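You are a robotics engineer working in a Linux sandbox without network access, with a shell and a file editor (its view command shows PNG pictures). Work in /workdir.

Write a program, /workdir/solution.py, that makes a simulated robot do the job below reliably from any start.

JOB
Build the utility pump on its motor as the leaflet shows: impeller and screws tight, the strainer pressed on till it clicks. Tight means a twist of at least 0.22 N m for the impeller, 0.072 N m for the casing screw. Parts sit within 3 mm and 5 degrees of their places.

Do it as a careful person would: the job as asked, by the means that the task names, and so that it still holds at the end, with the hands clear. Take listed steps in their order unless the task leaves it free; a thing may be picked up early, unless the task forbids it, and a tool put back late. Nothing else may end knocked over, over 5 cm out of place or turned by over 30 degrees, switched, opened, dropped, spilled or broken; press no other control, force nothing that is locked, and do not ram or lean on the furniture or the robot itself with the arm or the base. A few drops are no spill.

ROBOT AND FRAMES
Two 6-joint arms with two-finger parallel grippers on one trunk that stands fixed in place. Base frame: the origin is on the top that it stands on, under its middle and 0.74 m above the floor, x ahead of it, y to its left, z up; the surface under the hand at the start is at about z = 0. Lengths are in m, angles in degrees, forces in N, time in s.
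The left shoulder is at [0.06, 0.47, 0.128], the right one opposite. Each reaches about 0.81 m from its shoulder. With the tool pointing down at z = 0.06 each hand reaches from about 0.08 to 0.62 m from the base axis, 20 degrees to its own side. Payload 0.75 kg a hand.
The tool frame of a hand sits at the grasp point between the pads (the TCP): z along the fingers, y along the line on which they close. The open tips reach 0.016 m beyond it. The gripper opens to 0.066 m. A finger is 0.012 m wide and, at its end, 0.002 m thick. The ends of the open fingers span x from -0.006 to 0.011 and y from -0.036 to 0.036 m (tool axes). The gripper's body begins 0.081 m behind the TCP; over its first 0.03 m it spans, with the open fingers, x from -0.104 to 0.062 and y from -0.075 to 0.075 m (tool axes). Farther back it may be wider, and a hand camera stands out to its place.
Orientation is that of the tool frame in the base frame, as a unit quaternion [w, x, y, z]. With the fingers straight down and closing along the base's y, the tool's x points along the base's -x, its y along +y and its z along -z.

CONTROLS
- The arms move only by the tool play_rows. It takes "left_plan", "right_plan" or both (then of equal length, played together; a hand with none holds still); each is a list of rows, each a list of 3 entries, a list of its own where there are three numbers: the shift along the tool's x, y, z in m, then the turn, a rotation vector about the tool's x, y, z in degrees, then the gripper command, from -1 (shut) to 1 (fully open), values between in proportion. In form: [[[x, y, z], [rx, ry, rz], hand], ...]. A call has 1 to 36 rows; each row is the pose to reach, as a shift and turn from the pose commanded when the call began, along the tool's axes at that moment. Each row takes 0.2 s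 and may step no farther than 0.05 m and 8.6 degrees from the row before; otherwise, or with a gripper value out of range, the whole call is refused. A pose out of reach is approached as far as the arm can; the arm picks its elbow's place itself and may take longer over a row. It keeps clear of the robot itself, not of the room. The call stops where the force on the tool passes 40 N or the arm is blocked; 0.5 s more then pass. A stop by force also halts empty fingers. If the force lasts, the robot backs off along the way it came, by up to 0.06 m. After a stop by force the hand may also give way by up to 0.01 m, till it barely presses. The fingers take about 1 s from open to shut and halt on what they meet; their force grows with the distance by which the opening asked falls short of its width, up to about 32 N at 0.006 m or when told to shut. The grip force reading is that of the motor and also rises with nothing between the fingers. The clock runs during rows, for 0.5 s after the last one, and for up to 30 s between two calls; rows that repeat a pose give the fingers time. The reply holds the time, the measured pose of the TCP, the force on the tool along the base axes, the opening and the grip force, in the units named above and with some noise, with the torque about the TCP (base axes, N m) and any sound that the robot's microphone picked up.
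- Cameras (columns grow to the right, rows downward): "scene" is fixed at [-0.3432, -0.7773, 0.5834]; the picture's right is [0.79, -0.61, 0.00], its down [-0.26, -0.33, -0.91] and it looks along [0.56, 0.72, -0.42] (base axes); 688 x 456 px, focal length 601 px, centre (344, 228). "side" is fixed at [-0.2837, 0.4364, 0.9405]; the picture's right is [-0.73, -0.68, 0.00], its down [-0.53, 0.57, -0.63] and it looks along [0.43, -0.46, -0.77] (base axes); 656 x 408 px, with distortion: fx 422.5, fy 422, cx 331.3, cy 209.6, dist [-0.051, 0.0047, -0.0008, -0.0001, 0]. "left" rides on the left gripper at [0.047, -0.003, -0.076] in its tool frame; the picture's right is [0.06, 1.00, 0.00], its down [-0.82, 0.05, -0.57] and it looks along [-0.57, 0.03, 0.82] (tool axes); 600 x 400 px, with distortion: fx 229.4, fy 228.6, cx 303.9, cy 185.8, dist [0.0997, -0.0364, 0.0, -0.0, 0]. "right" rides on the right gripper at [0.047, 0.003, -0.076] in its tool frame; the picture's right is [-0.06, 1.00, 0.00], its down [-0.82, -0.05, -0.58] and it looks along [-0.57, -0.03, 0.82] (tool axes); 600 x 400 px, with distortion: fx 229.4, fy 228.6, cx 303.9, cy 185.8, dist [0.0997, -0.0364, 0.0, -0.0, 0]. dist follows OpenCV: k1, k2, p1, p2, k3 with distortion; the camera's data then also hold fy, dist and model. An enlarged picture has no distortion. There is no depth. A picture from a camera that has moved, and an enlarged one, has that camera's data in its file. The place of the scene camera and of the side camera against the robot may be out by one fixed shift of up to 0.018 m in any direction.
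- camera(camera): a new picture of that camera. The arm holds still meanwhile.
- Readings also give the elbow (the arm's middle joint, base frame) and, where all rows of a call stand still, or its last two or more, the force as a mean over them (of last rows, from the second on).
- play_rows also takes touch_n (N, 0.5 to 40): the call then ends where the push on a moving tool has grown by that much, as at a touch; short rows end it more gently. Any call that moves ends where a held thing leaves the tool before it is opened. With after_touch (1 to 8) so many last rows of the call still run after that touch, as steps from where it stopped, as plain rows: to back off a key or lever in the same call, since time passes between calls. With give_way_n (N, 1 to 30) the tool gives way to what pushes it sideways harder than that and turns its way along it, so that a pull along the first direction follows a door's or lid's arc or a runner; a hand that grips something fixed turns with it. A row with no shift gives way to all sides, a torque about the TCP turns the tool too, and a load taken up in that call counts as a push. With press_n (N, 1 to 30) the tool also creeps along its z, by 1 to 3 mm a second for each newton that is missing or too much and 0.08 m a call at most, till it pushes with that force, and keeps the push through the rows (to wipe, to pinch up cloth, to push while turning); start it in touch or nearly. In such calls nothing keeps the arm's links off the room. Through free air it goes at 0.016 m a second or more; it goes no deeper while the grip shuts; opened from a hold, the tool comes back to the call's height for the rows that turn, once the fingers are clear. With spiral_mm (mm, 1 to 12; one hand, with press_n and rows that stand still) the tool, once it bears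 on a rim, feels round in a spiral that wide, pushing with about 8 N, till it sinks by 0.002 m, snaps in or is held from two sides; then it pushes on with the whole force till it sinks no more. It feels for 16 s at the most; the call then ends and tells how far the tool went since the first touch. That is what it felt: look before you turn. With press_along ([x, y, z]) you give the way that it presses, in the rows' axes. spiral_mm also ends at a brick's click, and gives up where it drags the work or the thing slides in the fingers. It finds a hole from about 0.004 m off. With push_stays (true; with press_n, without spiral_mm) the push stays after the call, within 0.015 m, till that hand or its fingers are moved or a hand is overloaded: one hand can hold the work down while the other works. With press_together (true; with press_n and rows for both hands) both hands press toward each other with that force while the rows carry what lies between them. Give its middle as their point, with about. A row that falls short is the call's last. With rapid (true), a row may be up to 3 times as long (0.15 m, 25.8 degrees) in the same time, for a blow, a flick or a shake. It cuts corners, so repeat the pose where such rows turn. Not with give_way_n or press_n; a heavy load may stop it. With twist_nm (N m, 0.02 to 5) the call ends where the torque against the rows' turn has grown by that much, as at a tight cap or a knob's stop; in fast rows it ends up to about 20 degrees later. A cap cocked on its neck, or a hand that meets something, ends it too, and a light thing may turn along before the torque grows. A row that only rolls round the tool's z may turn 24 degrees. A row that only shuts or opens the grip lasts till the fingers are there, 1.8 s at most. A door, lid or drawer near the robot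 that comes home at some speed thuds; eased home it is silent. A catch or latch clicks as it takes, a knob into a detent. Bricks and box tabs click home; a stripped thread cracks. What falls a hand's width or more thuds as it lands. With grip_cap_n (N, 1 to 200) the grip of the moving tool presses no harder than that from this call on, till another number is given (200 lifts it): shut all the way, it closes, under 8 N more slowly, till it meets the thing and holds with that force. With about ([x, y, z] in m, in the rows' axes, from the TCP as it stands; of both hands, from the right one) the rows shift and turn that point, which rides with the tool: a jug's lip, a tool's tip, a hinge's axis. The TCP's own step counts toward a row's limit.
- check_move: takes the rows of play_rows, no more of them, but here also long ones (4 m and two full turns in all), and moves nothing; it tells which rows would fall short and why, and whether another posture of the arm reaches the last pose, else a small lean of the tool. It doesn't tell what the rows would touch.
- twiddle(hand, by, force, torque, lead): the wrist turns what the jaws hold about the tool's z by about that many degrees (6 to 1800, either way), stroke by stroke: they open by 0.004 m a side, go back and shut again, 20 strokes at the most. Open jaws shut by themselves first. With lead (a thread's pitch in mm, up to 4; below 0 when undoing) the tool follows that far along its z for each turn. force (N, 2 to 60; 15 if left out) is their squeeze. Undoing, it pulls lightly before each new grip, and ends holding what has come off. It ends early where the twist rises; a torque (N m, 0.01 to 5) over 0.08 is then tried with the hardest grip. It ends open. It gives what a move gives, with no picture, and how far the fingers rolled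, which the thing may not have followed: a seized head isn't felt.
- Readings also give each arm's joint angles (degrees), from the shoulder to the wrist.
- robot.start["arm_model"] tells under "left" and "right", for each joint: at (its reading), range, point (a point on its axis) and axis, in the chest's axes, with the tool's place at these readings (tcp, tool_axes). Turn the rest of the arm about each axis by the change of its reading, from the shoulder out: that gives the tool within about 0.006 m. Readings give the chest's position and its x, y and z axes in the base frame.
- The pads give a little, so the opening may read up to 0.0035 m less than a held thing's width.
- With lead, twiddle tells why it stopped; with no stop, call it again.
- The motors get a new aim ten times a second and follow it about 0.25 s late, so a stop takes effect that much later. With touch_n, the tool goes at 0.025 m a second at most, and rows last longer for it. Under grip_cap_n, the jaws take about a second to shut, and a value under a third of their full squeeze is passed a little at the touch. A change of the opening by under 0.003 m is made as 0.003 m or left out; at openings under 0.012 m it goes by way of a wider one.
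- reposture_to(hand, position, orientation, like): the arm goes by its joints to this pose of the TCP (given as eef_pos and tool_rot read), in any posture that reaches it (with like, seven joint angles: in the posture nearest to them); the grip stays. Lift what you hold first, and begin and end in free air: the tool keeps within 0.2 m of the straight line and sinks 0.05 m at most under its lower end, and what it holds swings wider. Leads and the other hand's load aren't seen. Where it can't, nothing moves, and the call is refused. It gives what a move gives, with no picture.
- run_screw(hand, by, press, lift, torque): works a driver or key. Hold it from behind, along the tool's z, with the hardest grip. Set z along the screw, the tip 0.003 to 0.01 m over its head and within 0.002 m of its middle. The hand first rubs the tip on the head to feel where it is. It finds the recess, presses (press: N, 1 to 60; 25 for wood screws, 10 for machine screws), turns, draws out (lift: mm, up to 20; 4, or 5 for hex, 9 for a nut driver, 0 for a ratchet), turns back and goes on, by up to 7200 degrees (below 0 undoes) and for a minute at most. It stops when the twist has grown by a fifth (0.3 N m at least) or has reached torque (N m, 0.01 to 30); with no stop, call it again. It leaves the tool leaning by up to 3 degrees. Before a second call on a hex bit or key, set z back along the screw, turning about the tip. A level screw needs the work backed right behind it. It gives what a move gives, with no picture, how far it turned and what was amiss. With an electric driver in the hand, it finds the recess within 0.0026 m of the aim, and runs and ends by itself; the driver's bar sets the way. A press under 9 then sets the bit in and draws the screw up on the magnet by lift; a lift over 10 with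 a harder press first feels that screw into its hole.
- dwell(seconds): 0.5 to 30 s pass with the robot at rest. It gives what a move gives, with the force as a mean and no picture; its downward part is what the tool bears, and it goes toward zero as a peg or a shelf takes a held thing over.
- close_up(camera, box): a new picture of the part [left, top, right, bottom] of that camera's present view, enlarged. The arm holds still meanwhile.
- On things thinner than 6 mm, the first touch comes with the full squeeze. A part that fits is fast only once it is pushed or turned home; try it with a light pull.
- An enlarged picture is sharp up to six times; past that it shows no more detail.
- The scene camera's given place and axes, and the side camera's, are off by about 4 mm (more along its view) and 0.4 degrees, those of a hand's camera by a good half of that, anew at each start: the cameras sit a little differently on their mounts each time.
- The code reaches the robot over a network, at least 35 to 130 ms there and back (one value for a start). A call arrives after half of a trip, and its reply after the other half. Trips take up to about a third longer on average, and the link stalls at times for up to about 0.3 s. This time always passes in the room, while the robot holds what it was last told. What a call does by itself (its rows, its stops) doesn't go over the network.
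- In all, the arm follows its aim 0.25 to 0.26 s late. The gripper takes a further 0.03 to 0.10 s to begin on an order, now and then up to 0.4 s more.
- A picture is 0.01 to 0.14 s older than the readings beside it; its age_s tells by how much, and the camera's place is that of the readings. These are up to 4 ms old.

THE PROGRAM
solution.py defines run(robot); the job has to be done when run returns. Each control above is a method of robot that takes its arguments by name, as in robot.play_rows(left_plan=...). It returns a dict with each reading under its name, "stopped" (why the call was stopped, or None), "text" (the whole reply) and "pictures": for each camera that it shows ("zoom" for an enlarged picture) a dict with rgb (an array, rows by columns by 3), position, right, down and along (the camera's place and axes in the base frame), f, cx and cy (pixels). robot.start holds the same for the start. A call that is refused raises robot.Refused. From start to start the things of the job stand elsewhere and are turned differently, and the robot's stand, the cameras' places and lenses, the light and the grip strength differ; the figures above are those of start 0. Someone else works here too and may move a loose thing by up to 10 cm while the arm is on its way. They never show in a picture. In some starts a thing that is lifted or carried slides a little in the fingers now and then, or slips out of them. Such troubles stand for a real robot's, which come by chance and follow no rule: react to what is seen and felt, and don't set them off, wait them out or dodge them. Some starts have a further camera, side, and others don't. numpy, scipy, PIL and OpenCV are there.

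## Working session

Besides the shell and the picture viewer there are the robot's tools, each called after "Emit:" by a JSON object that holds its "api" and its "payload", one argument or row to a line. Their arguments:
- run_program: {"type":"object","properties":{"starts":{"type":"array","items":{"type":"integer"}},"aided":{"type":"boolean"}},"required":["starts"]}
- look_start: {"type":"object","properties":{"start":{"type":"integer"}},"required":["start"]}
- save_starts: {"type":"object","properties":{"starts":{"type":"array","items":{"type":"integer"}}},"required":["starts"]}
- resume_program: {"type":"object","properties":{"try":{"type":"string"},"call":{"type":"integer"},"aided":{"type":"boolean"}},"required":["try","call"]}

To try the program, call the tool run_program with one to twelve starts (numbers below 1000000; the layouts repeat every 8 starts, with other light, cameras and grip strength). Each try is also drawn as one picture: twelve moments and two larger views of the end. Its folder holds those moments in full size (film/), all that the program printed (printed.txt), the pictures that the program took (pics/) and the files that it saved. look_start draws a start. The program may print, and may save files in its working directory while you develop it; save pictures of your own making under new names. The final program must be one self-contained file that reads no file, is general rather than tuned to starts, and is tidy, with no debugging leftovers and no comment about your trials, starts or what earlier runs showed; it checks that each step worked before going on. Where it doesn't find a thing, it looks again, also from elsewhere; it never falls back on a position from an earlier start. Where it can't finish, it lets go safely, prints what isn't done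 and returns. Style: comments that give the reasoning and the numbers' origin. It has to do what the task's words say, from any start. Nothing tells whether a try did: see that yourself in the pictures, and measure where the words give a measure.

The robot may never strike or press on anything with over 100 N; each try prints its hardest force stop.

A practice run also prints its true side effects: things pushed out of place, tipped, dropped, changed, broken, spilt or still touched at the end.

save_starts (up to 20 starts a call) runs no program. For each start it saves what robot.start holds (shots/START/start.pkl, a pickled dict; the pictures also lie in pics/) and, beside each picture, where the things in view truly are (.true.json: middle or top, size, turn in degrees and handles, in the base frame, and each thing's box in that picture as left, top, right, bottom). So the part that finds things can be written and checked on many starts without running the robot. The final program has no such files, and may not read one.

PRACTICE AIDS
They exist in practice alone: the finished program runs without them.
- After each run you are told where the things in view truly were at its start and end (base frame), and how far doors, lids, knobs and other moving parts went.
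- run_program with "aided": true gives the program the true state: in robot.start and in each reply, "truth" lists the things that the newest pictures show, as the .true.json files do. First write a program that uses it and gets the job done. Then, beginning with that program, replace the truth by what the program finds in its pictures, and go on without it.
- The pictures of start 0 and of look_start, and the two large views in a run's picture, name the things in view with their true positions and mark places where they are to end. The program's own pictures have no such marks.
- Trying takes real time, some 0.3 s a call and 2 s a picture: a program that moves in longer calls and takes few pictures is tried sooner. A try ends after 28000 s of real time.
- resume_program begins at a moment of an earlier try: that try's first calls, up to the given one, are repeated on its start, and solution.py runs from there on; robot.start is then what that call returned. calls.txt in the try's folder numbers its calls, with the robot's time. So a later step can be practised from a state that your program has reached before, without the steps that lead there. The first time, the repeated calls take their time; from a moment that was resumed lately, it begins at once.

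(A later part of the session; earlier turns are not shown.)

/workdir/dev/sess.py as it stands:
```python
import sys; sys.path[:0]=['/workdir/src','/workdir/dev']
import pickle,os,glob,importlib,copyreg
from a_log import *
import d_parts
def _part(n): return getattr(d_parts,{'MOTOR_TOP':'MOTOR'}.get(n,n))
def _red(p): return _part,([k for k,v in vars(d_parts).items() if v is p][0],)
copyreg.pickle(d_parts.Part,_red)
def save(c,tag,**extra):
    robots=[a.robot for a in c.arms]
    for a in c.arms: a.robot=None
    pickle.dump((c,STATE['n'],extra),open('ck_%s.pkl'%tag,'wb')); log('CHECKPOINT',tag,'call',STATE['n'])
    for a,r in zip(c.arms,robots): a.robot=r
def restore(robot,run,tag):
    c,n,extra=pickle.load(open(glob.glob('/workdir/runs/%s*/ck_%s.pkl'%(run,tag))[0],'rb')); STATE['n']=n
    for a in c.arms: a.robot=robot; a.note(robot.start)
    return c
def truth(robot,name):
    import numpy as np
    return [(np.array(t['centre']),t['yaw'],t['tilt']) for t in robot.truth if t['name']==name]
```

```bash
cd /workdir; wc -l src/*.py dev/drive.py; cat dev/drive.py
```

```text
    81 src/a_geom.py
    35 src/a_log.py
   292 src/b_vision.py
   480 src/c_arm.py
   142 src/d_parts.py
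   300 src/e_cell.py
   327 src/f_hands.py
   375 src/g_job.py
    22 dev/drive.py
  2054 total
"""dev driver: runs the job's steps with logging and checkpoints"""
import sys; sys.path[:0]=['/workdir/src','/workdir/dev']
import traceback, time
from g_job import *
from sess import *
def tell(robot,names):
    if not robot.truth: return
    for t in robot.truth:
        if any(n in t['name'] for n in names): log('   TRUTH',t['name'],np.array(t['centre'])*1000,t['yaw'],t['tilt'],t['foot_top_z'])
KEY={1:['seat'],2:['shaft seal'],3:['impeller'],4:['casing gasket'],5:['volute'],8:['casing screw'],11:['casing screw'],12:['casing screw','screwdriver','volute'],13:['strainer']}
def steps(c,first=0,last=99):
    for i,(name,step) in enumerate(c.steps()):
        if not first<=i<=last: continue
        log('=== STEP',i,name,'cpu %.0f'%time.process_time())
        try: ok=c.attempt(name,step)
        except Exception:
            log(traceback.format_exc()); print('CRASH in step',i,traceback.format_exc()[-300:]); return False
        tell(STATE['robot'],KEY.get(i,[]))
        if not ok: print('FAILED step',i); return False
        save(c,'s%d'%i)
    log('=== END cpu %.0f'%time.process_time())
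    return True
```

```bash
cd /workdir; cat src/g_job.py
```

```text
from f_hands import *  # BUILD-DROP


# ---------------------------------------------------------------------------------------
# The job, in the leaflet's order
# ---------------------------------------------------------------------------------------

# Where each part's foot belongs, above the motor's flange: measured on the built pump.
FOOT = {SEAT: 0.0, SEAL: 10 * MM, IMPELLER: 22 * MM, GASKET: 0.0, CASING: 3.6 * MM, STRAINER: 45 * MM}
EAR_HEIGHT = 39.2 * MM  # the tops of the casing's ears
SEATED = 40.1 * MM  # a screw head's underside, once it bears on its ear
SCREW_PITCH = 0.8 * MM
# Twist beyond the wrist's own friction. That is known to 0.03 N m only, so these are half as
# much again as the job asks.
IMPELLER_TWIST, SCREW_TWIST = 0.36, 0.12


class Job(Hands):
    def __init__(self, robot):
        super().__init__(robot)
        self.calibrated = set()
        self.brought = set()  # parts that have been over the motor, and may be lying on it
        self.screws = {}  # by ear: the pose of the screw in it
        self.ears = {}  # by ear: the pose of its top
        self.run_down, self.tight = set(), set()

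    # ----- steps that several parts share

    def home(self, part):
        return self.motor @ shift(z=FOOT[part])

    def handiest(self):
        return self.nearest_first(self.motor)[0]

    def on_motor(self, arm, part):
        """How high a part is above its place on the motor, at its highest point, and the
        bearing of that point. None if it doesn't show there."""
        if apart(arm.tool, self.motor) > 0.02 or part.radius > 0.04:
            self.look_at(arm, self.home(part)[:3, 3], 0.2)
        self.read_motor(arm)
        home = self.home(part)
        picture = arm.snap(carry(home, UP * part.middle), part.size + 10 * MM)
        guesses = [home @ shift(z=more * MM) @ turn_z(turn) for more in (0, 3, 6, 10, 14) for turn in part.turns]
        on_shaft = part in (SEAT, SEAL, IMPELLER)
        seen = locate(picture, part.shape, guesses, 1.5 * MM, leeway(0.7, 3, 0.3 if on_shaft else 3, 4), [(MOTOR_BODY, self.motor)])
        high = (seen.place - home)[2, 3] + part.radius * np.sin(np.radians(tilt(seen.place)))
        if on_shaft:  # where the line of sight to it meets the shaft tells more than its size does
            eye, top = picture.frame[:3, 3], carry(seen.place, UP * part.height)
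            high += (top - eye)[2] * ((home[:2, 3] - top[:2]) @ (top - eye)[:2]) / np.sum((top - eye)[:2] ** 2)
        log("on motor", part.name, "%.2f" % seen.score, gap(home, seen.place)[:3] / MM, np.degrees(gap(home, seen.place)[3:]), "high %.1f" % (high / MM))  # BUILD-DROP
        if seen.score < FAIR or apart(seen.place, home) > 3 * MM:
            return None
        return high, bearing(-seen.place[:3, 2])

    def bring(self, part, heights, turn=0.0):
        """Takes a part and lines it up over its place. Returns the arm and that place."""
        arm = self.take(part, shift(z=heights[1]) @ self.home(part))
        self.brought.add(part)

        def look(target):
            self.read_load(arm)
            if part is not CASING:  # which hides all of the motor
                self.read_motor(arm)
            return pose(target[:3, :3], self.home(part)[:3, 3])

        foot = self.home(part)[:3, 3]
        target = self.home(part) if part is CASING else facing(arm.load.held, foot, arm.outward(foot) + turn)
        return arm, self.line_up(arm, target, heights, look)

    def mount(self, part, put, tolerance, push):
        """Has a part put on the motor, unless an earlier try has left it there, and then
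        pushed or turned on until a picture shows it home."""
        arm = self.handiest()
        if part not in self.brought or self.on_motor(arm, part) is None:
            arm = put()
        for _ in range(4):
            seen = self.on_motor(arm, part)
            if seen is None:
                raise Trouble(f"the {part.name} doesn't show on the motor")
            if seen[0] < tolerance:
                self.built.append((part, shift(z=FOOT[part])))
                return
            arm = self.handiest()
            push(arm, seen[1])
        raise Trouble(f"the {part.name} stays {seen[0] / MM:.0f} mm high")

    def press_on(self, part, heights, force, least=10):
        arm, target = self.bring(part, heights)
        self.press(arm, target @ inverse(arm.load.held), arm.load.held[:3, 3], force, least)
        self.let_go(arm)
        return arm

    def twist_up(self, arm, twist, step, steps):
        """Turns on step by step until the wrist's twist reaches a figure, and tells if it did."""
        for _ in range(steps):
            if not arm.roll_to(arm.rolled + step):
                break
            readings = [arm.twist]
            while len(readings) < 3 and np.mean(readings) > twist - 0.03:  # a reading's noise is 0.02
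                arm.hold_still()
                readings.append(arm.twist)
            log("  twist", np.array(readings), "roll %.1f" % arm.rolled)  # BUILD-DROP
            if np.mean(readings) >= twist:
                return True
        return False

    # ----- the steps

    def get_ready(self):
        for arm in self.arms:
            if arm not in self.calibrated:
                self.read_fingers(arm)
                if MOTOR not in self.places:
                    self.find_motor(arm)
                self.calibrate(arm)
                self.calibrated.add(arm)
        self.search([CASING, GASKET, HOLDER, IMPELLER, STRAINER, DRIVER, SEAT, SEAL])

    def fit_ring(self, part):
        """The seat slides down the shaft freely; the seal is tight on it and takes 20 N."""
        clear = MOTOR.height - FOOT[part]
        top = self.home(part)[:3, 3] + UP * part.height
        self.mount(part, lambda: self.press_on(part, (clear + 22 * MM, clear + 4 * MM), 30), 2.2 * MM,
                   lambda arm, _: self.push_with_tips(arm, top, arm.outward(top), 12 * MM, 30))

    def start_impeller(self):
        """The impeller only perches on the shaft's end, so it gets a first turn in the hand."""
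        clear = MOTOR.height - FOOT[IMPELLER]
        arm, _ = self.bring(IMPELLER, (clear + 25 * MM, clear + 4 * MM), 135)
        if np.linalg.norm(arm.load.held[:2, 3]) > 2.5 * MM or tilt(arm.load.held) > 4:
            raise Trouble("the impeller has slid off the wrist's axis")
        arm.sink(8 * MM)  # 4 mm to the shaft, and 4 N onto it
        arm.roll_to(135, 12, twist_nm=0.1)
        self.let_go(arm)
        return arm

    def turn_impeller(self, arm, _):
        """Strokes of 270 degrees, with a grip light enough to slip, then tightening with a hard one."""
        tips = FOOT[IMPELLER] - 2 * MM  # the pads then cover the disc's rim all the way down
        start = hand_pose(self.motor[:3, 3] + UP * (tips + TIPS), arm.outward(self.motor[:3, 3]) + 135)
        self.travel(arm, [shift(z=30 * MM) @ start], OPENING)
        arm.land(shift(z=20 * MM) @ start, within=0.8 * MM)
        if arm.sink_to(start[2, 3]) > 3 * MM:
            raise Trouble("the fingers came down on the impeller")
        free, tight = [], False
        for _ in range(12):  # 5.9 mm of thread at a pitch of 1.25 take 7 strokes
            arm.centre(start[:3, 3], (0, 0, 0), (1.5 * MM, 1.5 * MM, 2 * MM))
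            arm.shut(15)
            if abs(arm.opening - 2 * IMPELLER.radius) > 4 * MM:
                break
            if arm.roll_to(135, 12, twist_nm=0.1):
                free.append(arm.twist)
            else:
                arm.shut()
                tight = self.twist_up(arm, np.median(free or [0.16]) + IMPELLER_TWIST, 2.5, 14)
            log("stroke", "%.0f" % arm.rolled, np.array(free), (arm.tool - start)[:3, 3] / MM, arm.force)  # BUILD-DROP
            if tight:
                break
            arm.roll_to(-135, opening=OPENING)
        arm.open_to(OPENING)
        arm.rise(HOVER)
        if not tight:
            raise Trouble("the impeller doesn't get tight")
        self.tight.add(IMPELLER)

    def fit_impeller(self):
        self.mount(IMPELLER, self.start_impeller, 2.5 * MM, self.turn_impeller)
        if IMPELLER not in self.tight:
            self.built.pop()
            self.turn_impeller(self.handiest(), None)
            self.built.append((IMPELLER, shift(z=FOOT[IMPELLER])))

    def lay_gasket(self):
        """The finger inside the ring has to stay above the spigot, so the ring is let go
        6 mm up, where it sticks, and is then pushed down at three points."""
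        arm, target = self.bring(GASKET, (50 * MM, 22 * MM))
        arm.sink_to(target[2, 3] + 10.5 * MM, (0, 0, TIPS))
        self.let_go(arm, 8 * MM)
        arm = self.handiest()
        for turn in (90, -30, -150):
            self.push_gasket(arm, arm.outward(target[:3, 3]) + turn)
        return arm

    def push_gasket(self, arm, where):
        point = self.motor[:3, 3] + polar(47 * MM, where, GASKET.height)
        outward = arm.outward(point)
        self.push_with_tips(arm, point, outward + wrap(where - 90 - outward, 180), 0.0, 20)

    def fit_gasket(self):
        self.mount(GASKET, self.lay_gasket, 3 * MM, self.push_gasket)

    def fit_casing(self):
        top = self.home(CASING)[:3, 3] + UP * CASING.height
        self.mount(CASING, lambda: self.press_on(CASING, (52 * MM, 33 * MM, 13 * MM), 25, 15), 2.5 * MM,
                   lambda arm, _: self.push_with_tips(arm, top, arm.outward(top), 30 * MM, 25))

    def see_screw(self, arm, ear, spread, picture=None, rises=(0,)):
        """Measures the place of the screw in an ear anew, and tells whether it shows."""
        screw = self.screws[ear]
        picture = picture or arm.snap(carry(screw, UP * SHANK), 0.032)
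        screens = [(EAR_TOP, self.ears[ear])] + ([(arm.load.part.shape, arm.tool @ arm.load.held)] if arm.load else [])
        seen = locate(picture, SCREW.shape, [shift(z=rise * MM) @ screw for rise in rises], 3 * MM, spread, screens)
        log("screw", ear, "%.2f" % seen.score, (seen.place - self.ears[ear])[:2, 3] / MM, "head %.2f" % ((seen.place[2, 3] + SHANK - MOTOR.rests) / MM))  # BUILD-DROP
        if seen.score > FAIR:
            self.screws[ear] = upright(seen.place)
        return seen.score > FAIR

    def insert_screw(self, ear):
        """Let go half way in, a screw drops down its ear to the thread in the flange."""
        top = self.motor @ shift(*EARS[ear] * MM, EAR_HEIGHT)
        arm = self.take(SCREW, shift(z=20 * MM) @ top)
        self.ears[ear] = self.lower_into(arm, EAR_TOP, top, np.zeros(3), 18 * MM, arm.outward(top[:3, 3]))
        self.let_go(arm)
        self.screws[ear] = shift(z=-EAR_HEIGHT) @ self.ears[ear]
        if not self.see_screw(arm, ear, leeway(0.7, 2, 0.3)):
            raise Trouble("a screw doesn't show in its ear")

    def run_screw_down(self, ear):
        """The fingers are quicker than the driver and can't slip off, but are too weak to
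        tighten. They stop short of the seat, as one seated screw would cock the casing."""
        arm, pads = self.handiest(), np.array([3 * MM, 0, TIPS])

        def tips():
            head = carry(self.screws[ear], UP * (SHANK - 1 * MM))
            return np.r_[head[:2], max(head[2], MOTOR.rests + EAR_HEIGHT + 1.8 * MM)]

        def hand(height):
            return grip_pose(tips() + UP * height, arm.outward(tips()) + 100, 0, pads)

        self.travel(arm, [hand(30 * MM)], 20 * MM)
        arm.land(hand(14 * MM), pads, 1.5 * MM)
        if not self.see_screw(arm, ear, leeway(1.5, 0.3, 0.3)):
            raise Trouble("a screw doesn't show in its ear")
        arm.land(hand(10 * MM), pads, 0.8 * MM)
        arm.sink_to(tips()[2], pads)
        for _ in range(13):
            if self.screws[ear][2, 3] + SHANK < MOTOR.rests + SEATED + 1.1 * MM:
                break
            arm.centre(tips(), pads, (1.6 * MM, 1.6 * MM, 1 * MM))
            arm.shut()
            if arm.opening < 6 * MM:
                arm.open_to(20 * MM)
                raise Trouble("the fingers missed a screw's head")
            free = arm.roll_to(100, twist_nm=0.1)
            arm.roll_to(-100, opening=13.5 * MM)
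            arm.hold_still()
            self.screws[ear] = shift(z=-SCREW_PITCH * 200 / 360) @ self.screws[ear]
            self.see_screw(arm, ear, leeway(0.1, 1, 0.1))
            if not free:
                break
        arm.open_to(20 * MM)
        arm.rise(30 * MM)

    def tighten_screw(self, arm, ear):
        """Strokes of 275 degrees, of which up to 90 go by before the bit drops into the cross.
        For the far ears the driver has to lean, which the cross allows under a firm push."""
        def recess():
            return carry(self.screws[ear], UP * SCREW.height)

        def hand(height, lean, tip=None):
            result = hand_pose((0, 0, 0), arm.outward(recess()), lean) @ turn_z(-140)
            result[:3, 3] = recess() + UP * height - result[:3, :3] @ (arm.load.held[:3, 3] if tip is None else tip)
            return result

        lean = next((lean for lean in range(30) if arm.room(hand(16 * MM, lean)) > 4), 30)
        self.travel(arm, [hand(16 * MM, lean)])
        log("tighten", ear, "lean", lean)  # BUILD-DROP
        for _ in range(12):
            arm.roll_to(-155)
            arm.roll_to(-140, 5)
            free = [arm.twist]
            for _ in range(2):
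                arm.hold_still()
                free.append(arm.twist)
            picture = arm.snap(carry(arm.tool @ arm.load.held, UP * (DRIVER.middle - 4 * MM)), DRIVER.size + 4 * MM)
            self.read_load(arm, picture)
            tip = arm.load.held[:3, 3]
            if tip[2] < 75 * MM or tilt(arm.load.held) > 7:
                raise Trouble("the screwdriver has shifted in the fingers")
            self.see_screw(arm, ear, leeway(1.5, 0.3, 0.3), picture)
            arm.land(hand(3 * MM, lean), tip, 0.7 * MM)
            arm.sink(carry(arm.tool, tip)[2] - recess()[2] + 4.5 * MM, 2.6 * MM)
            arm.glide(arm.aim + arm.strain(arm.joints, 11 * arm.tool[:3, 2], tip), 2)
            miss, tight = carry(arm.tool, tip) - recess(), False
            log("pressed", miss / MM, arm.force, "free", np.array(free))  # BUILD-DROP
            if np.linalg.norm(miss[:2]) < 2.5 * MM and -9 * MM < miss[2] < -2.5 * MM:
                # With the wrist's axis on the screw, the driver swings into line by itself.
                arm.play([arm.aim + arm.joints_for(hand(0, lean, UP * tip[2])) - arm.joints_for(hand(0, lean))])
                pressing = arm.aim * (1 - ROLL)
                if arm.roll_to(135, 9, twist_nm=0.08):
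                    lower = max(self.screws[ear][2, 3] - 0.6 * SCREW_PITCH, MOTOR.rests + SEATED - SHANK)
                    self.screws[ear][2, 3] = lower
                else:
                    arm.glide(pressing + arm.aim * ROLL, 2)  # the stop has taken the push off
                    tight = self.twist_up(arm, np.mean(free) + SCREW_TWIST, 2, 15)
                log("rolled %.0f" % arm.rolled, (carry(arm.tool, tip) - recess()) / MM, arm.force, "%.2f" % arm.twist, tight)  # BUILD-DROP
            arm.rise(recess()[2] + 13 * MM - carry(arm.tool, tip)[2], 6 * MM)
            if arm.adrift:
                arm.anchor()
            if tight:
                return
        raise Trouble("a screw doesn't get tight")

    def tighten_screws(self):
        """Once round to seat them, and once more, since each later one eases those before."""
        arm = self.take(DRIVER)
        for turn in range(2 * len(EARS) - 1):
            if turn not in self.tight:
                self.tighten_screw(arm, turn % len(EARS))
                self.tight.add(turn)
        self.put_back(arm)

    def press_strainer(self):
        arm = self.take(STRAINER, shift(z=15 * MM) @ self.home(STRAINER))
        self.brought.add(STRAINER)
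        casing = self.home(CASING)

        def look(target):
            nonlocal casing
            self.read_load(arm)
            seen = locate(arm.snap(carry(casing, UP * 0.036), 0.13), CASING.shape, [casing], 5 * MM,
                          leeway(2, 1, 0.5, 1), [(STRAINER.shape, arm.tool @ arm.load.held)])
            casing = seen.place if seen.score > FAIR else casing
            return pose(target[:3, :3], carry(casing, UP * (FOOT[STRAINER] - FOOT[CASING])))

        foot = self.home(STRAINER)[:3, 3]
        target = self.line_up(arm, facing(arm.load.held, foot, arm.outward(foot)), (30 * MM, 13 * MM), look)
        self.press(arm, shift(z=-5 * MM) @ target @ inverse(arm.load.held), arm.load.held[:3, 3], 30, 25)
        if arm.clicked:
            self.tight.add(STRAINER)
        self.let_go(arm)
        return arm

    def push_strainer(self, arm, _):
        top = self.home(STRAINER)[:3, 3] + UP * (STRAINER.height - 5 * MM)
        self.push_with_tips(arm, top, arm.outward(top), 20 * MM, 30)
        if arm.clicked:
            self.tight.add(STRAINER)

    def fit_strainer(self):
        self.mount(STRAINER, self.press_strainer, 2.5 * MM, self.push_strainer)

    # ----- the whole

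    def back_off(self):
        """Frees the hands after trouble. A load goes back to its place, to be taken anew."""
        for arm in self.arms:
            if arm.tool[2, 3] < 0.25:
                arm.rise(HOVER, 6 * MM)
            if self.carrying(arm):
                self.put_back(arm)

    def steps(self):
        ears = range(len(EARS))
        return ([("find the motor and the parts", self.get_ready),
                 ("fit the seal seat", lambda: self.fit_ring(SEAT)),
                 ("fit the shaft seal", lambda: self.fit_ring(SEAL)),
                 ("screw the impeller on", self.fit_impeller),
                 ("fit the gasket", self.fit_gasket),
                 ("fit the casing", self.fit_casing)]
                + [(f"put screw {ear + 1} in", lambda ear=ear: self.insert_screw(ear)) for ear in ears]
                + [(f"run screw {ear + 1} down", lambda ear=ear: self.run_screw_down(ear)) for ear in ears]
                + [("tighten the screws and put the screwdriver back", self.tighten_screws),
                   ("press the strainer on", self.fit_strainer)])

    def attempt(self, name, step):
        for _ in range(4):
            try:
                self.back_off() if _ else None
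                step()
                return True
            except Trouble as trouble:
                print(f"Trying to {name}: {trouble}.")
                log("TROUBLE", name, trouble)  # BUILD-DROP
        return False
```

```bash
cd /workdir; cat src/f_hands.py
```

```text
from e_cell import *  # BUILD-DROP


# ---------------------------------------------------------------------------------------
# Taking, carrying and setting down
# ---------------------------------------------------------------------------------------

PAD = np.array([3.5, 0, 12]) * MM  # the middle of the pads' last 8 mm, in the tool's frame
TIP_CORNERS = np.array([(8.8, 0, 16), (-0.8, 0, 15.7)]) * MM
HOVER = 40 * MM  # how far over its grasp the hand first looks at a part


class Grip:
    """How a part is taken, in mm and degrees.

    tips    the finger tips' height above its foot
    width   its width between the pads; they open by `spare` more
    aside   how far beside its axis the hand is
    turns   the headings that it allows, from the part's own; any, if there are none
    rolls   the wrist is to turn it, so it has to lie on the tool's axis
    """

    def __init__(self, tips, width, spare=22, aside=0, turns=(), rolls=False):
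        self.tips, self.width, self.aside = tips * MM, width * MM, aside * MM
        self.opening, self.turns = min((width + spare) * MM, OPENING), np.array(turns)
        self.pad, self.leans = (np.zeros(3), (0,)) if rolls else (PAD, (0, 8, 16, 24, 32))


GRIPS = {
    SEAT: Grip(5, 22),
    SEAL: Grip(5, 19),
    IMPELLER: Grip(1.5, 56, rolls=True),
    # By its wall, clear of the rails. The wall has 24 facets, each as wide as a finger, which
    # can wedge in one and not come free; so the finger goes across the corner between two.
    GASKET: Grip(-4, 5.6, spare=10, aside=46.2, turns=[side + off for side in (0, 90, 180, 270) for off in (-7.5, 7.5)]),
    CASING: Grip(38, 37.6),  # by its neck
    SCREW: Grip(41, 9, spare=15),  # by its head
    DRIVER: Grip(67, 33.3, turns=(0, 180), rolls=True),  # by the flats, where the handle is widest
    STRAINER: Grip(8, 52),
}


class Load:
    """A part in a hand: its pose in the tool's frame, and the place that it came from."""

    def __init__(self, part, held, origin, opening):
        self.part, self.held, self.origin, self.opening = part, held, origin, opening
        self.score = 1.0  # how well its outline has fitted in the hand


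def grip_pose(point, heading, lean=0.0, pad=PAD):
    """The hand with its pads on the upright line through a point, and its tips at its height."""
    result = hand_pose((0, 0, 0), heading, lean)
    result[:3, 3] = point - np.r_[carry(result, pad)[:2], carry(result, TIP_CORNERS)[:, 2].min()]
    return result


def facing(held, foot, heading):
    """The upright pose at `foot` of a round part whose hand is to have a given heading."""
    turned = hand_pose((0, 0, 0), heading) @ held
    return pose(swing(turned[:3, 2], UP) @ turned[:3, :3], foot)


def tilt(place):
    return angle_between(place[:3, 2] * np.sign(place[2, 2]), UP)


class Hands(Cell):

    # ----- taking

    def find(self, part):
        """Where a part is; if that isn't known, it is looked for, first where it last was."""
        if part not in self.places:
            if part is SCREW:
                self.find_screw()
            else:
                self.search([part], next((place for missed, place in self.misses[::-1] if missed is part), None))
        if part not in self.places:
            raise Trouble(f"the {part.name} is nowhere to be seen")
        return self.places[part]

    def forget(self, part):
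        self.misses.append((part, self.places.pop(part)))

    def find_screw(self):
        """Looks into each of the holder's holes in turn."""
        for _ in range(3):
            holder = self.find(HOLDER)
            arm = self.nearest_first(holder)[0]
            self.look_at(arm, carry(holder, UP * HOLDER.height), 0.22)
            if not self.look_again(arm, HOLDER, 0.02):
                continue
            holder = self.places[HOLDER]
            for x in HOLDER_HOLES:
                self.places[SCREW] = upright(holder) @ shift(x * MM, 0, SCREW.rests)
                if self.look_again(arm, SCREW, 4 * MM):
                    return

    def look_again(self, arm, part, reach):
        """Measures a part's place anew, or forgets that place if the part isn't there."""
        place, holder = self.places[part], part.stands_in
        picture = arm.snap(carry(place, UP * part.middle), part.size + reach)
        screens = [(holder.shape, self.places.get(holder, shift(*place[:2, 3])))] if holder else []
        seen = locate(picture, part.shape, [place], reach, leeway(3, 1, 2, 3) if holder else leeway(5, 3, 0.5, 3), screens)
        if seen.score < FAIR:
            self.forget(part)
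            return False
        self.places[part] = seen.place if holder else upright(seen.place)
        return True

    def grasps(self, part, destination):
        """Ways to take a part, as (arm, the part's pose in its hand), best first.

        A hand that leans outward reaches farther, but an upright one grips better. The
        same grasp has to reach the destination too.
        """
        place, grip, choices = upright(self.places[part]), GRIPS[part], []
        point = place[:3, 3] + UP * max(grip.tips, 0.5 * MM - part.rests * (place[2, 3] > part.rests / 2))
        for arm in self.arms:
            outward = arm.outward(point)
            turns = wrap(bearing(place[:3, 0]) - outward + grip.turns) if len(grip.turns) else range(-160, 161, 20)
            for lean, turn in ((lean, turn) for lean in grip.leans for turn in turns):
                heading = outward + turn
                grasp = grip_pose(point + polar(grip.aside, heading + 90), heading, lean, grip.pad)
                held = inverse(grasp) @ place
                poses = [grasp, shift(z=HOVER) @ grasp]
                if destination is not None:
                    foot = destination[:3, 3]
                    poses.append((destination if part is CASING else facing(held, foot, arm.outward(foot))) @ inverse(held))
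                room = min(arm.room(each) for each in poses)
                if room > 1 and self.clearance(arm, [grasp], grip.opening, (part, part.stands_in)) > 4 * MM:
                    cost = lean + abs(turn) / 10 + 3 * max(0, 12 - room) + 10 * apart(grasp, shift(*arm.chain.shoulder))
                    choices.append((cost, arm, held))
        return [choice[1:] for choice in sorted(choices, key=lambda choice: choice[0])]

    def approach(self, part, destination):
        """Brings an open hand to 12 mm above its grasp, or tells that the part has gone."""
        self.find(part)
        for arm, held in self.grasps(part, destination):
            try:
                self.travel(arm, [shift(z=HOVER) @ self.places[part] @ inverse(held)], GRIPS[part].opening, HOVER)
                break
            except NoWay:
                continue
        else:
            del self.places[part]  # it is to be looked for anew, in case it lies elsewhere
            raise Trouble(f"neither arm can get at the {part.name}")
        log("approach", part.name, arm.name, "lean %.0f" % tilt(held), "turn %.0f" % arm.rolled)  # BUILD-DROP
        within = 0.6 * MM if part.stands_in else 1 * MM
        for look in range(4):
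            if not self.look_again(arm, part, 5 * MM if look or part is SCREW else 20 * MM):
                return None
            above = shift(z=12 * MM) @ self.places[part] @ inverse(held)
            if look and np.linalg.norm((carry(arm.tool, PAD) - carry(above, PAD))[:2]) < 1.5 * within:
                break
            arm.land(above, PAD, within)
        return arm, held

    def take(self, part, destination=None):
        """Takes a part up, with whichever arm suits, and tells which that is."""
        for _ in range(4):
            found = self.approach(part, destination)
            if found:
                break
        else:
            raise Trouble(f"the {part.name} is never where it was seen")
        arm, held = found
        place, holder = self.places[part], part.stands_in
        if arm.sink_to((place @ inverse(held))[2, 3]) > 2.5 * MM:
            raise Trouble(f"the fingers came down on the {part.name}")
        arm.shut()
        log("shut %.1f" % (arm.opening / MM), gap(place @ inverse(held), arm.tool)[:3] / MM, arm.force)  # BUILD-DROP
        if not -3.5 * MM < arm.opening - GRIPS[part].width < 2 * MM:  # the pads give that much
            arm.open_to(GRIPS[part].opening)
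            raise Trouble(f"the fingers didn't shut on the {part.name} as they should")
        # The fingers centre the part; along the pads it stays where it was.
        actual = inverse(arm.tool) @ place
        actual[1, 3] = held[1, 3]
        arm.load = Load(part, actual, self.places.pop(part), arm.opening)
        if holder is STAND:
            self.see_stand(arm)
        if not (arm.rise(holder.height + 12 * MM, 4 * MM) if holder else arm.rise(30 * MM)):
            raise Trouble(f"the {part.name} didn't come up freely")
        self.read_load(arm)
        return arm

    def see_stand(self, arm):
        """Notes the place of the stand under the driver, which is to go back into it."""
        guess = shift(*arm.load.origin[:2, 3], arm.load.origin[2, 3] - DRIVER.rests)
        self.places[STAND] = upright(locate(
            arm.snap(carry(guess, UP * STAND.height), 0.085), STAND.shape, [guess @ turn_z(turn) for turn in STAND.turns],
            3 * MM, leeway(1, 1, 0.3, 4), self.screens(arm)).place)

    # ----- carrying

    def carrying(self, arm):
        """Tells whether the fingers still have their load."""
        if arm.load and arm.opening < 0.6 * arm.load.opening:
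            self.misses.append((arm.load.part, arm.tool @ arm.load.held))
            arm.load = None
        return arm.load is not None

    def read_load(self, arm, picture=None, screens=()):
        """Measures how the load sits in the fingers, where it may have slid or swung."""
        part, load = arm.load.part, arm.load
        if not self.carrying(arm):
            raise Trouble(f"the {part.name} has slipped out of the fingers")
        place = arm.tool @ load.held
        picture = picture or arm.snap(carry(place, UP * part.middle), part.size)
        masked = picture.masked
        if part.stands_in:  # the fingers' mask would cover most of a head or a handle
            picture.masked = 0 * masked
        seen = locate(picture, part.shape, [place], 0, leeway(2, 3, 3, 3), screens)
        if seen.score < 0.9 * load.score:
            guesses = [arm.tool @ shift(*PAD + UP * slide * MM) @ pose(spin([0, np.radians(swung), 0])) @ shift(*-PAD)
                       @ load.held for slide in (0, -3, 3, -6)
                       for swung in sorted(np.arange(-9, 9.1, 1.5 if part.stands_in else 4.5), key=abs)]
            seen = locate(picture, part.shape, guesses, 5 * MM, leeway(2, 3, 3, 3), screens, level=False)
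            load.score = seen.score
        picture.masked = masked
        if seen.score < FAIR:
            raise Trouble(f"the {part.name} doesn't show in the fingers as it should")
        load.held = inverse(arm.tool) @ seen.place
        log("held", part.name, "%.2f" % seen.score, load.held[:3, 3] / MM, np.degrees(load.held[:2, 2]), "open %.1f" % (arm.opening / MM))  # BUILD-DROP

    def line_up(self, arm, target, heights, look):
        """Brings the load over a target pose, to one height after another. In between,
        `look(target)` measures both the load and the target anew, and returns the latter."""
        def hand(height):
            return shift(z=height) @ target @ inverse(arm.load.held)

        self.travel(arm, [arm.within_reach(hand(heights[0]))])
        for count, height in enumerate(heights[1:] + heights[-1:] * 3):
            target = look(target)
            log("line up", (arm.tool @ arm.load.held - target)[:3, 3] / MM)  # BUILD-DROP
            if count >= len(heights) - 1 and apart(arm.tool @ arm.load.held, target) < 0.7 * MM:
                break
            arm.land(hand(height), arm.load.held[:3, 3], 0.5 * MM if height == heights[-1] else 1.5 * MM)
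        return target

    # ----- setting down

    def press(self, arm, home, point, most, least=10):
        """Pushes a point of the hand down to where it is in the pose `home`.

        The aim runs 6 mm ahead of the hand. Whenever that stalls, the arm is strained by
        5 N more: up to `least` once it is home, and up to `most` before.
        """
        floor, force, before = carry(home, point)[2], 0, np.inf
        arm.clicked = False
        for _ in range(24):
            ahead = max(carry(arm.tool, point)[2] - 6 * MM - floor, 0)
            joints = arm.joints_for(shift(z=ahead) @ home, arm.joints)
            if not arm.glide(joints + arm.lead(joints) + arm.strain(joints, -UP * force, point), 3):
                break
            height = carry(arm.tool, point)[2]
            log("  push", force, (carry(arm.tool, point) - carry(home, point)) / MM, arm.force)  # BUILD-DROP
            if before - height < 2.5 * MM:
                if force >= (least if height < floor + 1 * MM or arm.clicked else most):
                    break
                force += 5
            before = height
        # Without its strain the hand won't lurch when the fingers open.
        joints = arm.joints_for(shift(z=carry(arm.tool, point)[2] - floor) @ home, arm.joints)
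        arm.glide(joints + arm.lead(joints, 0.0), 3)

    def let_go(self, arm, spare=12 * MM):
        arm.open_to(arm.load.opening + spare)
        arm.load = None
        arm.rise(HOVER)

    def lower_into(self, arm, shape, place, mouth, depth, heading=None):
        """Lowers the tip of a screw or the driver into a hole. The hole's `mouth` is a point
        of a shape that shows in the same pictures as the tip, so that errors of the camera's
        pose cancel. Returns that shape's place."""
        part = arm.load.part

        def look(target):
            nonlocal place
            picture = arm.snap(carry(arm.tool @ arm.load.held, UP * (part.middle - 10 * MM)), part.size + 8 * MM)
            self.read_load(arm, picture)
            seen = locate(picture, shape, [place], 5 * MM, leeway(2, 0.1, 0.3, 1), [(part.shape, arm.tool @ arm.load.held)])
            if seen.score < FAIR:
                raise Trouble(f"the hole for the {part.name} doesn't show")
            place = upright(seen.place)
            return pose(target[:3, :3], carry(place, mouth))

        target = (pose(upright(arm.load.origin)[:3, :3], carry(place, mouth)) if heading is None
                  else facing(arm.load.held, carry(place, mouth), heading))
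        for _ in range(3):
            target = self.line_up(arm, target, (28 * MM, 15 * MM, 6 * MM), look)
            short = arm.sink_to(target[2, 3] - 6 * MM, arm.load.held[:3, 3])
            # A tip that meets the rim may push the part up in the fingers instead of stopping them.
            self.read_load(arm, screens=[(shape, place)])
            miss = (arm.tool @ arm.load.held - target)[:3, 3]
            log("lowered", miss / MM, "%.1f" % (short / MM), arm.force)  # BUILD-DROP
            if miss[2] < -3.5 * MM and np.linalg.norm(miss[:2]) < 2.5 * MM:
                if arm.sink_to(target[2, 3] - depth, arm.load.held[:3, 3]) < depth / 3:
                    return place
            arm.rise(target[2, 3] + 15 * MM - (arm.tool @ arm.load.held)[2, 3], 4 * MM)
        raise Trouble(f"the {part.name} doesn't go into its hole")

    def put_back(self, arm):
        """Returns the load to where it was taken from, turned as it was."""
        part, origin = arm.load.part, arm.load.origin
        if part.stands_in:
            holder = self.places[part.stands_in]
            mouth = carry(inverse(holder), origin[:3, 3])
            mouth[:2] = (min(HOLDER_HOLES, key=lambda x: abs(x * MM - mouth[0])) * MM if part is SCREW else 0), 0
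            mouth[2] = part.stands_in.height
            self.lower_into(arm, part.stands_in.shape, holder, mouth, mouth[2] - part.rests - 2 * MM)
        else:
            self.travel(arm, [shift(z=HOVER) @ origin @ inverse(arm.load.held)])
            arm.land(shift(z=8 * MM) @ origin @ inverse(arm.load.held), PAD, 2 * MM)
            arm.sink_to(origin[2, 3], arm.load.held[:3, 3])
        self.let_go(arm)
        self.places[part] = origin

    def push_with_tips(self, arm, point, heading, opening, force):
        """Pushes on a point with the finger tips, from straight above."""
        tips = TIP_CORNERS.mean(0)
        home = grip_pose(point, heading, 0, tips)
        self.travel(arm, [shift(z=height) @ home for height in (45 * MM, 65 * MM)], opening)
        arm.land(shift(z=15 * MM) @ home, tips, 0.8 * MM)
        self.press(arm, home, tips, force)
        arm.rise(HOVER + 5 * MM)
```

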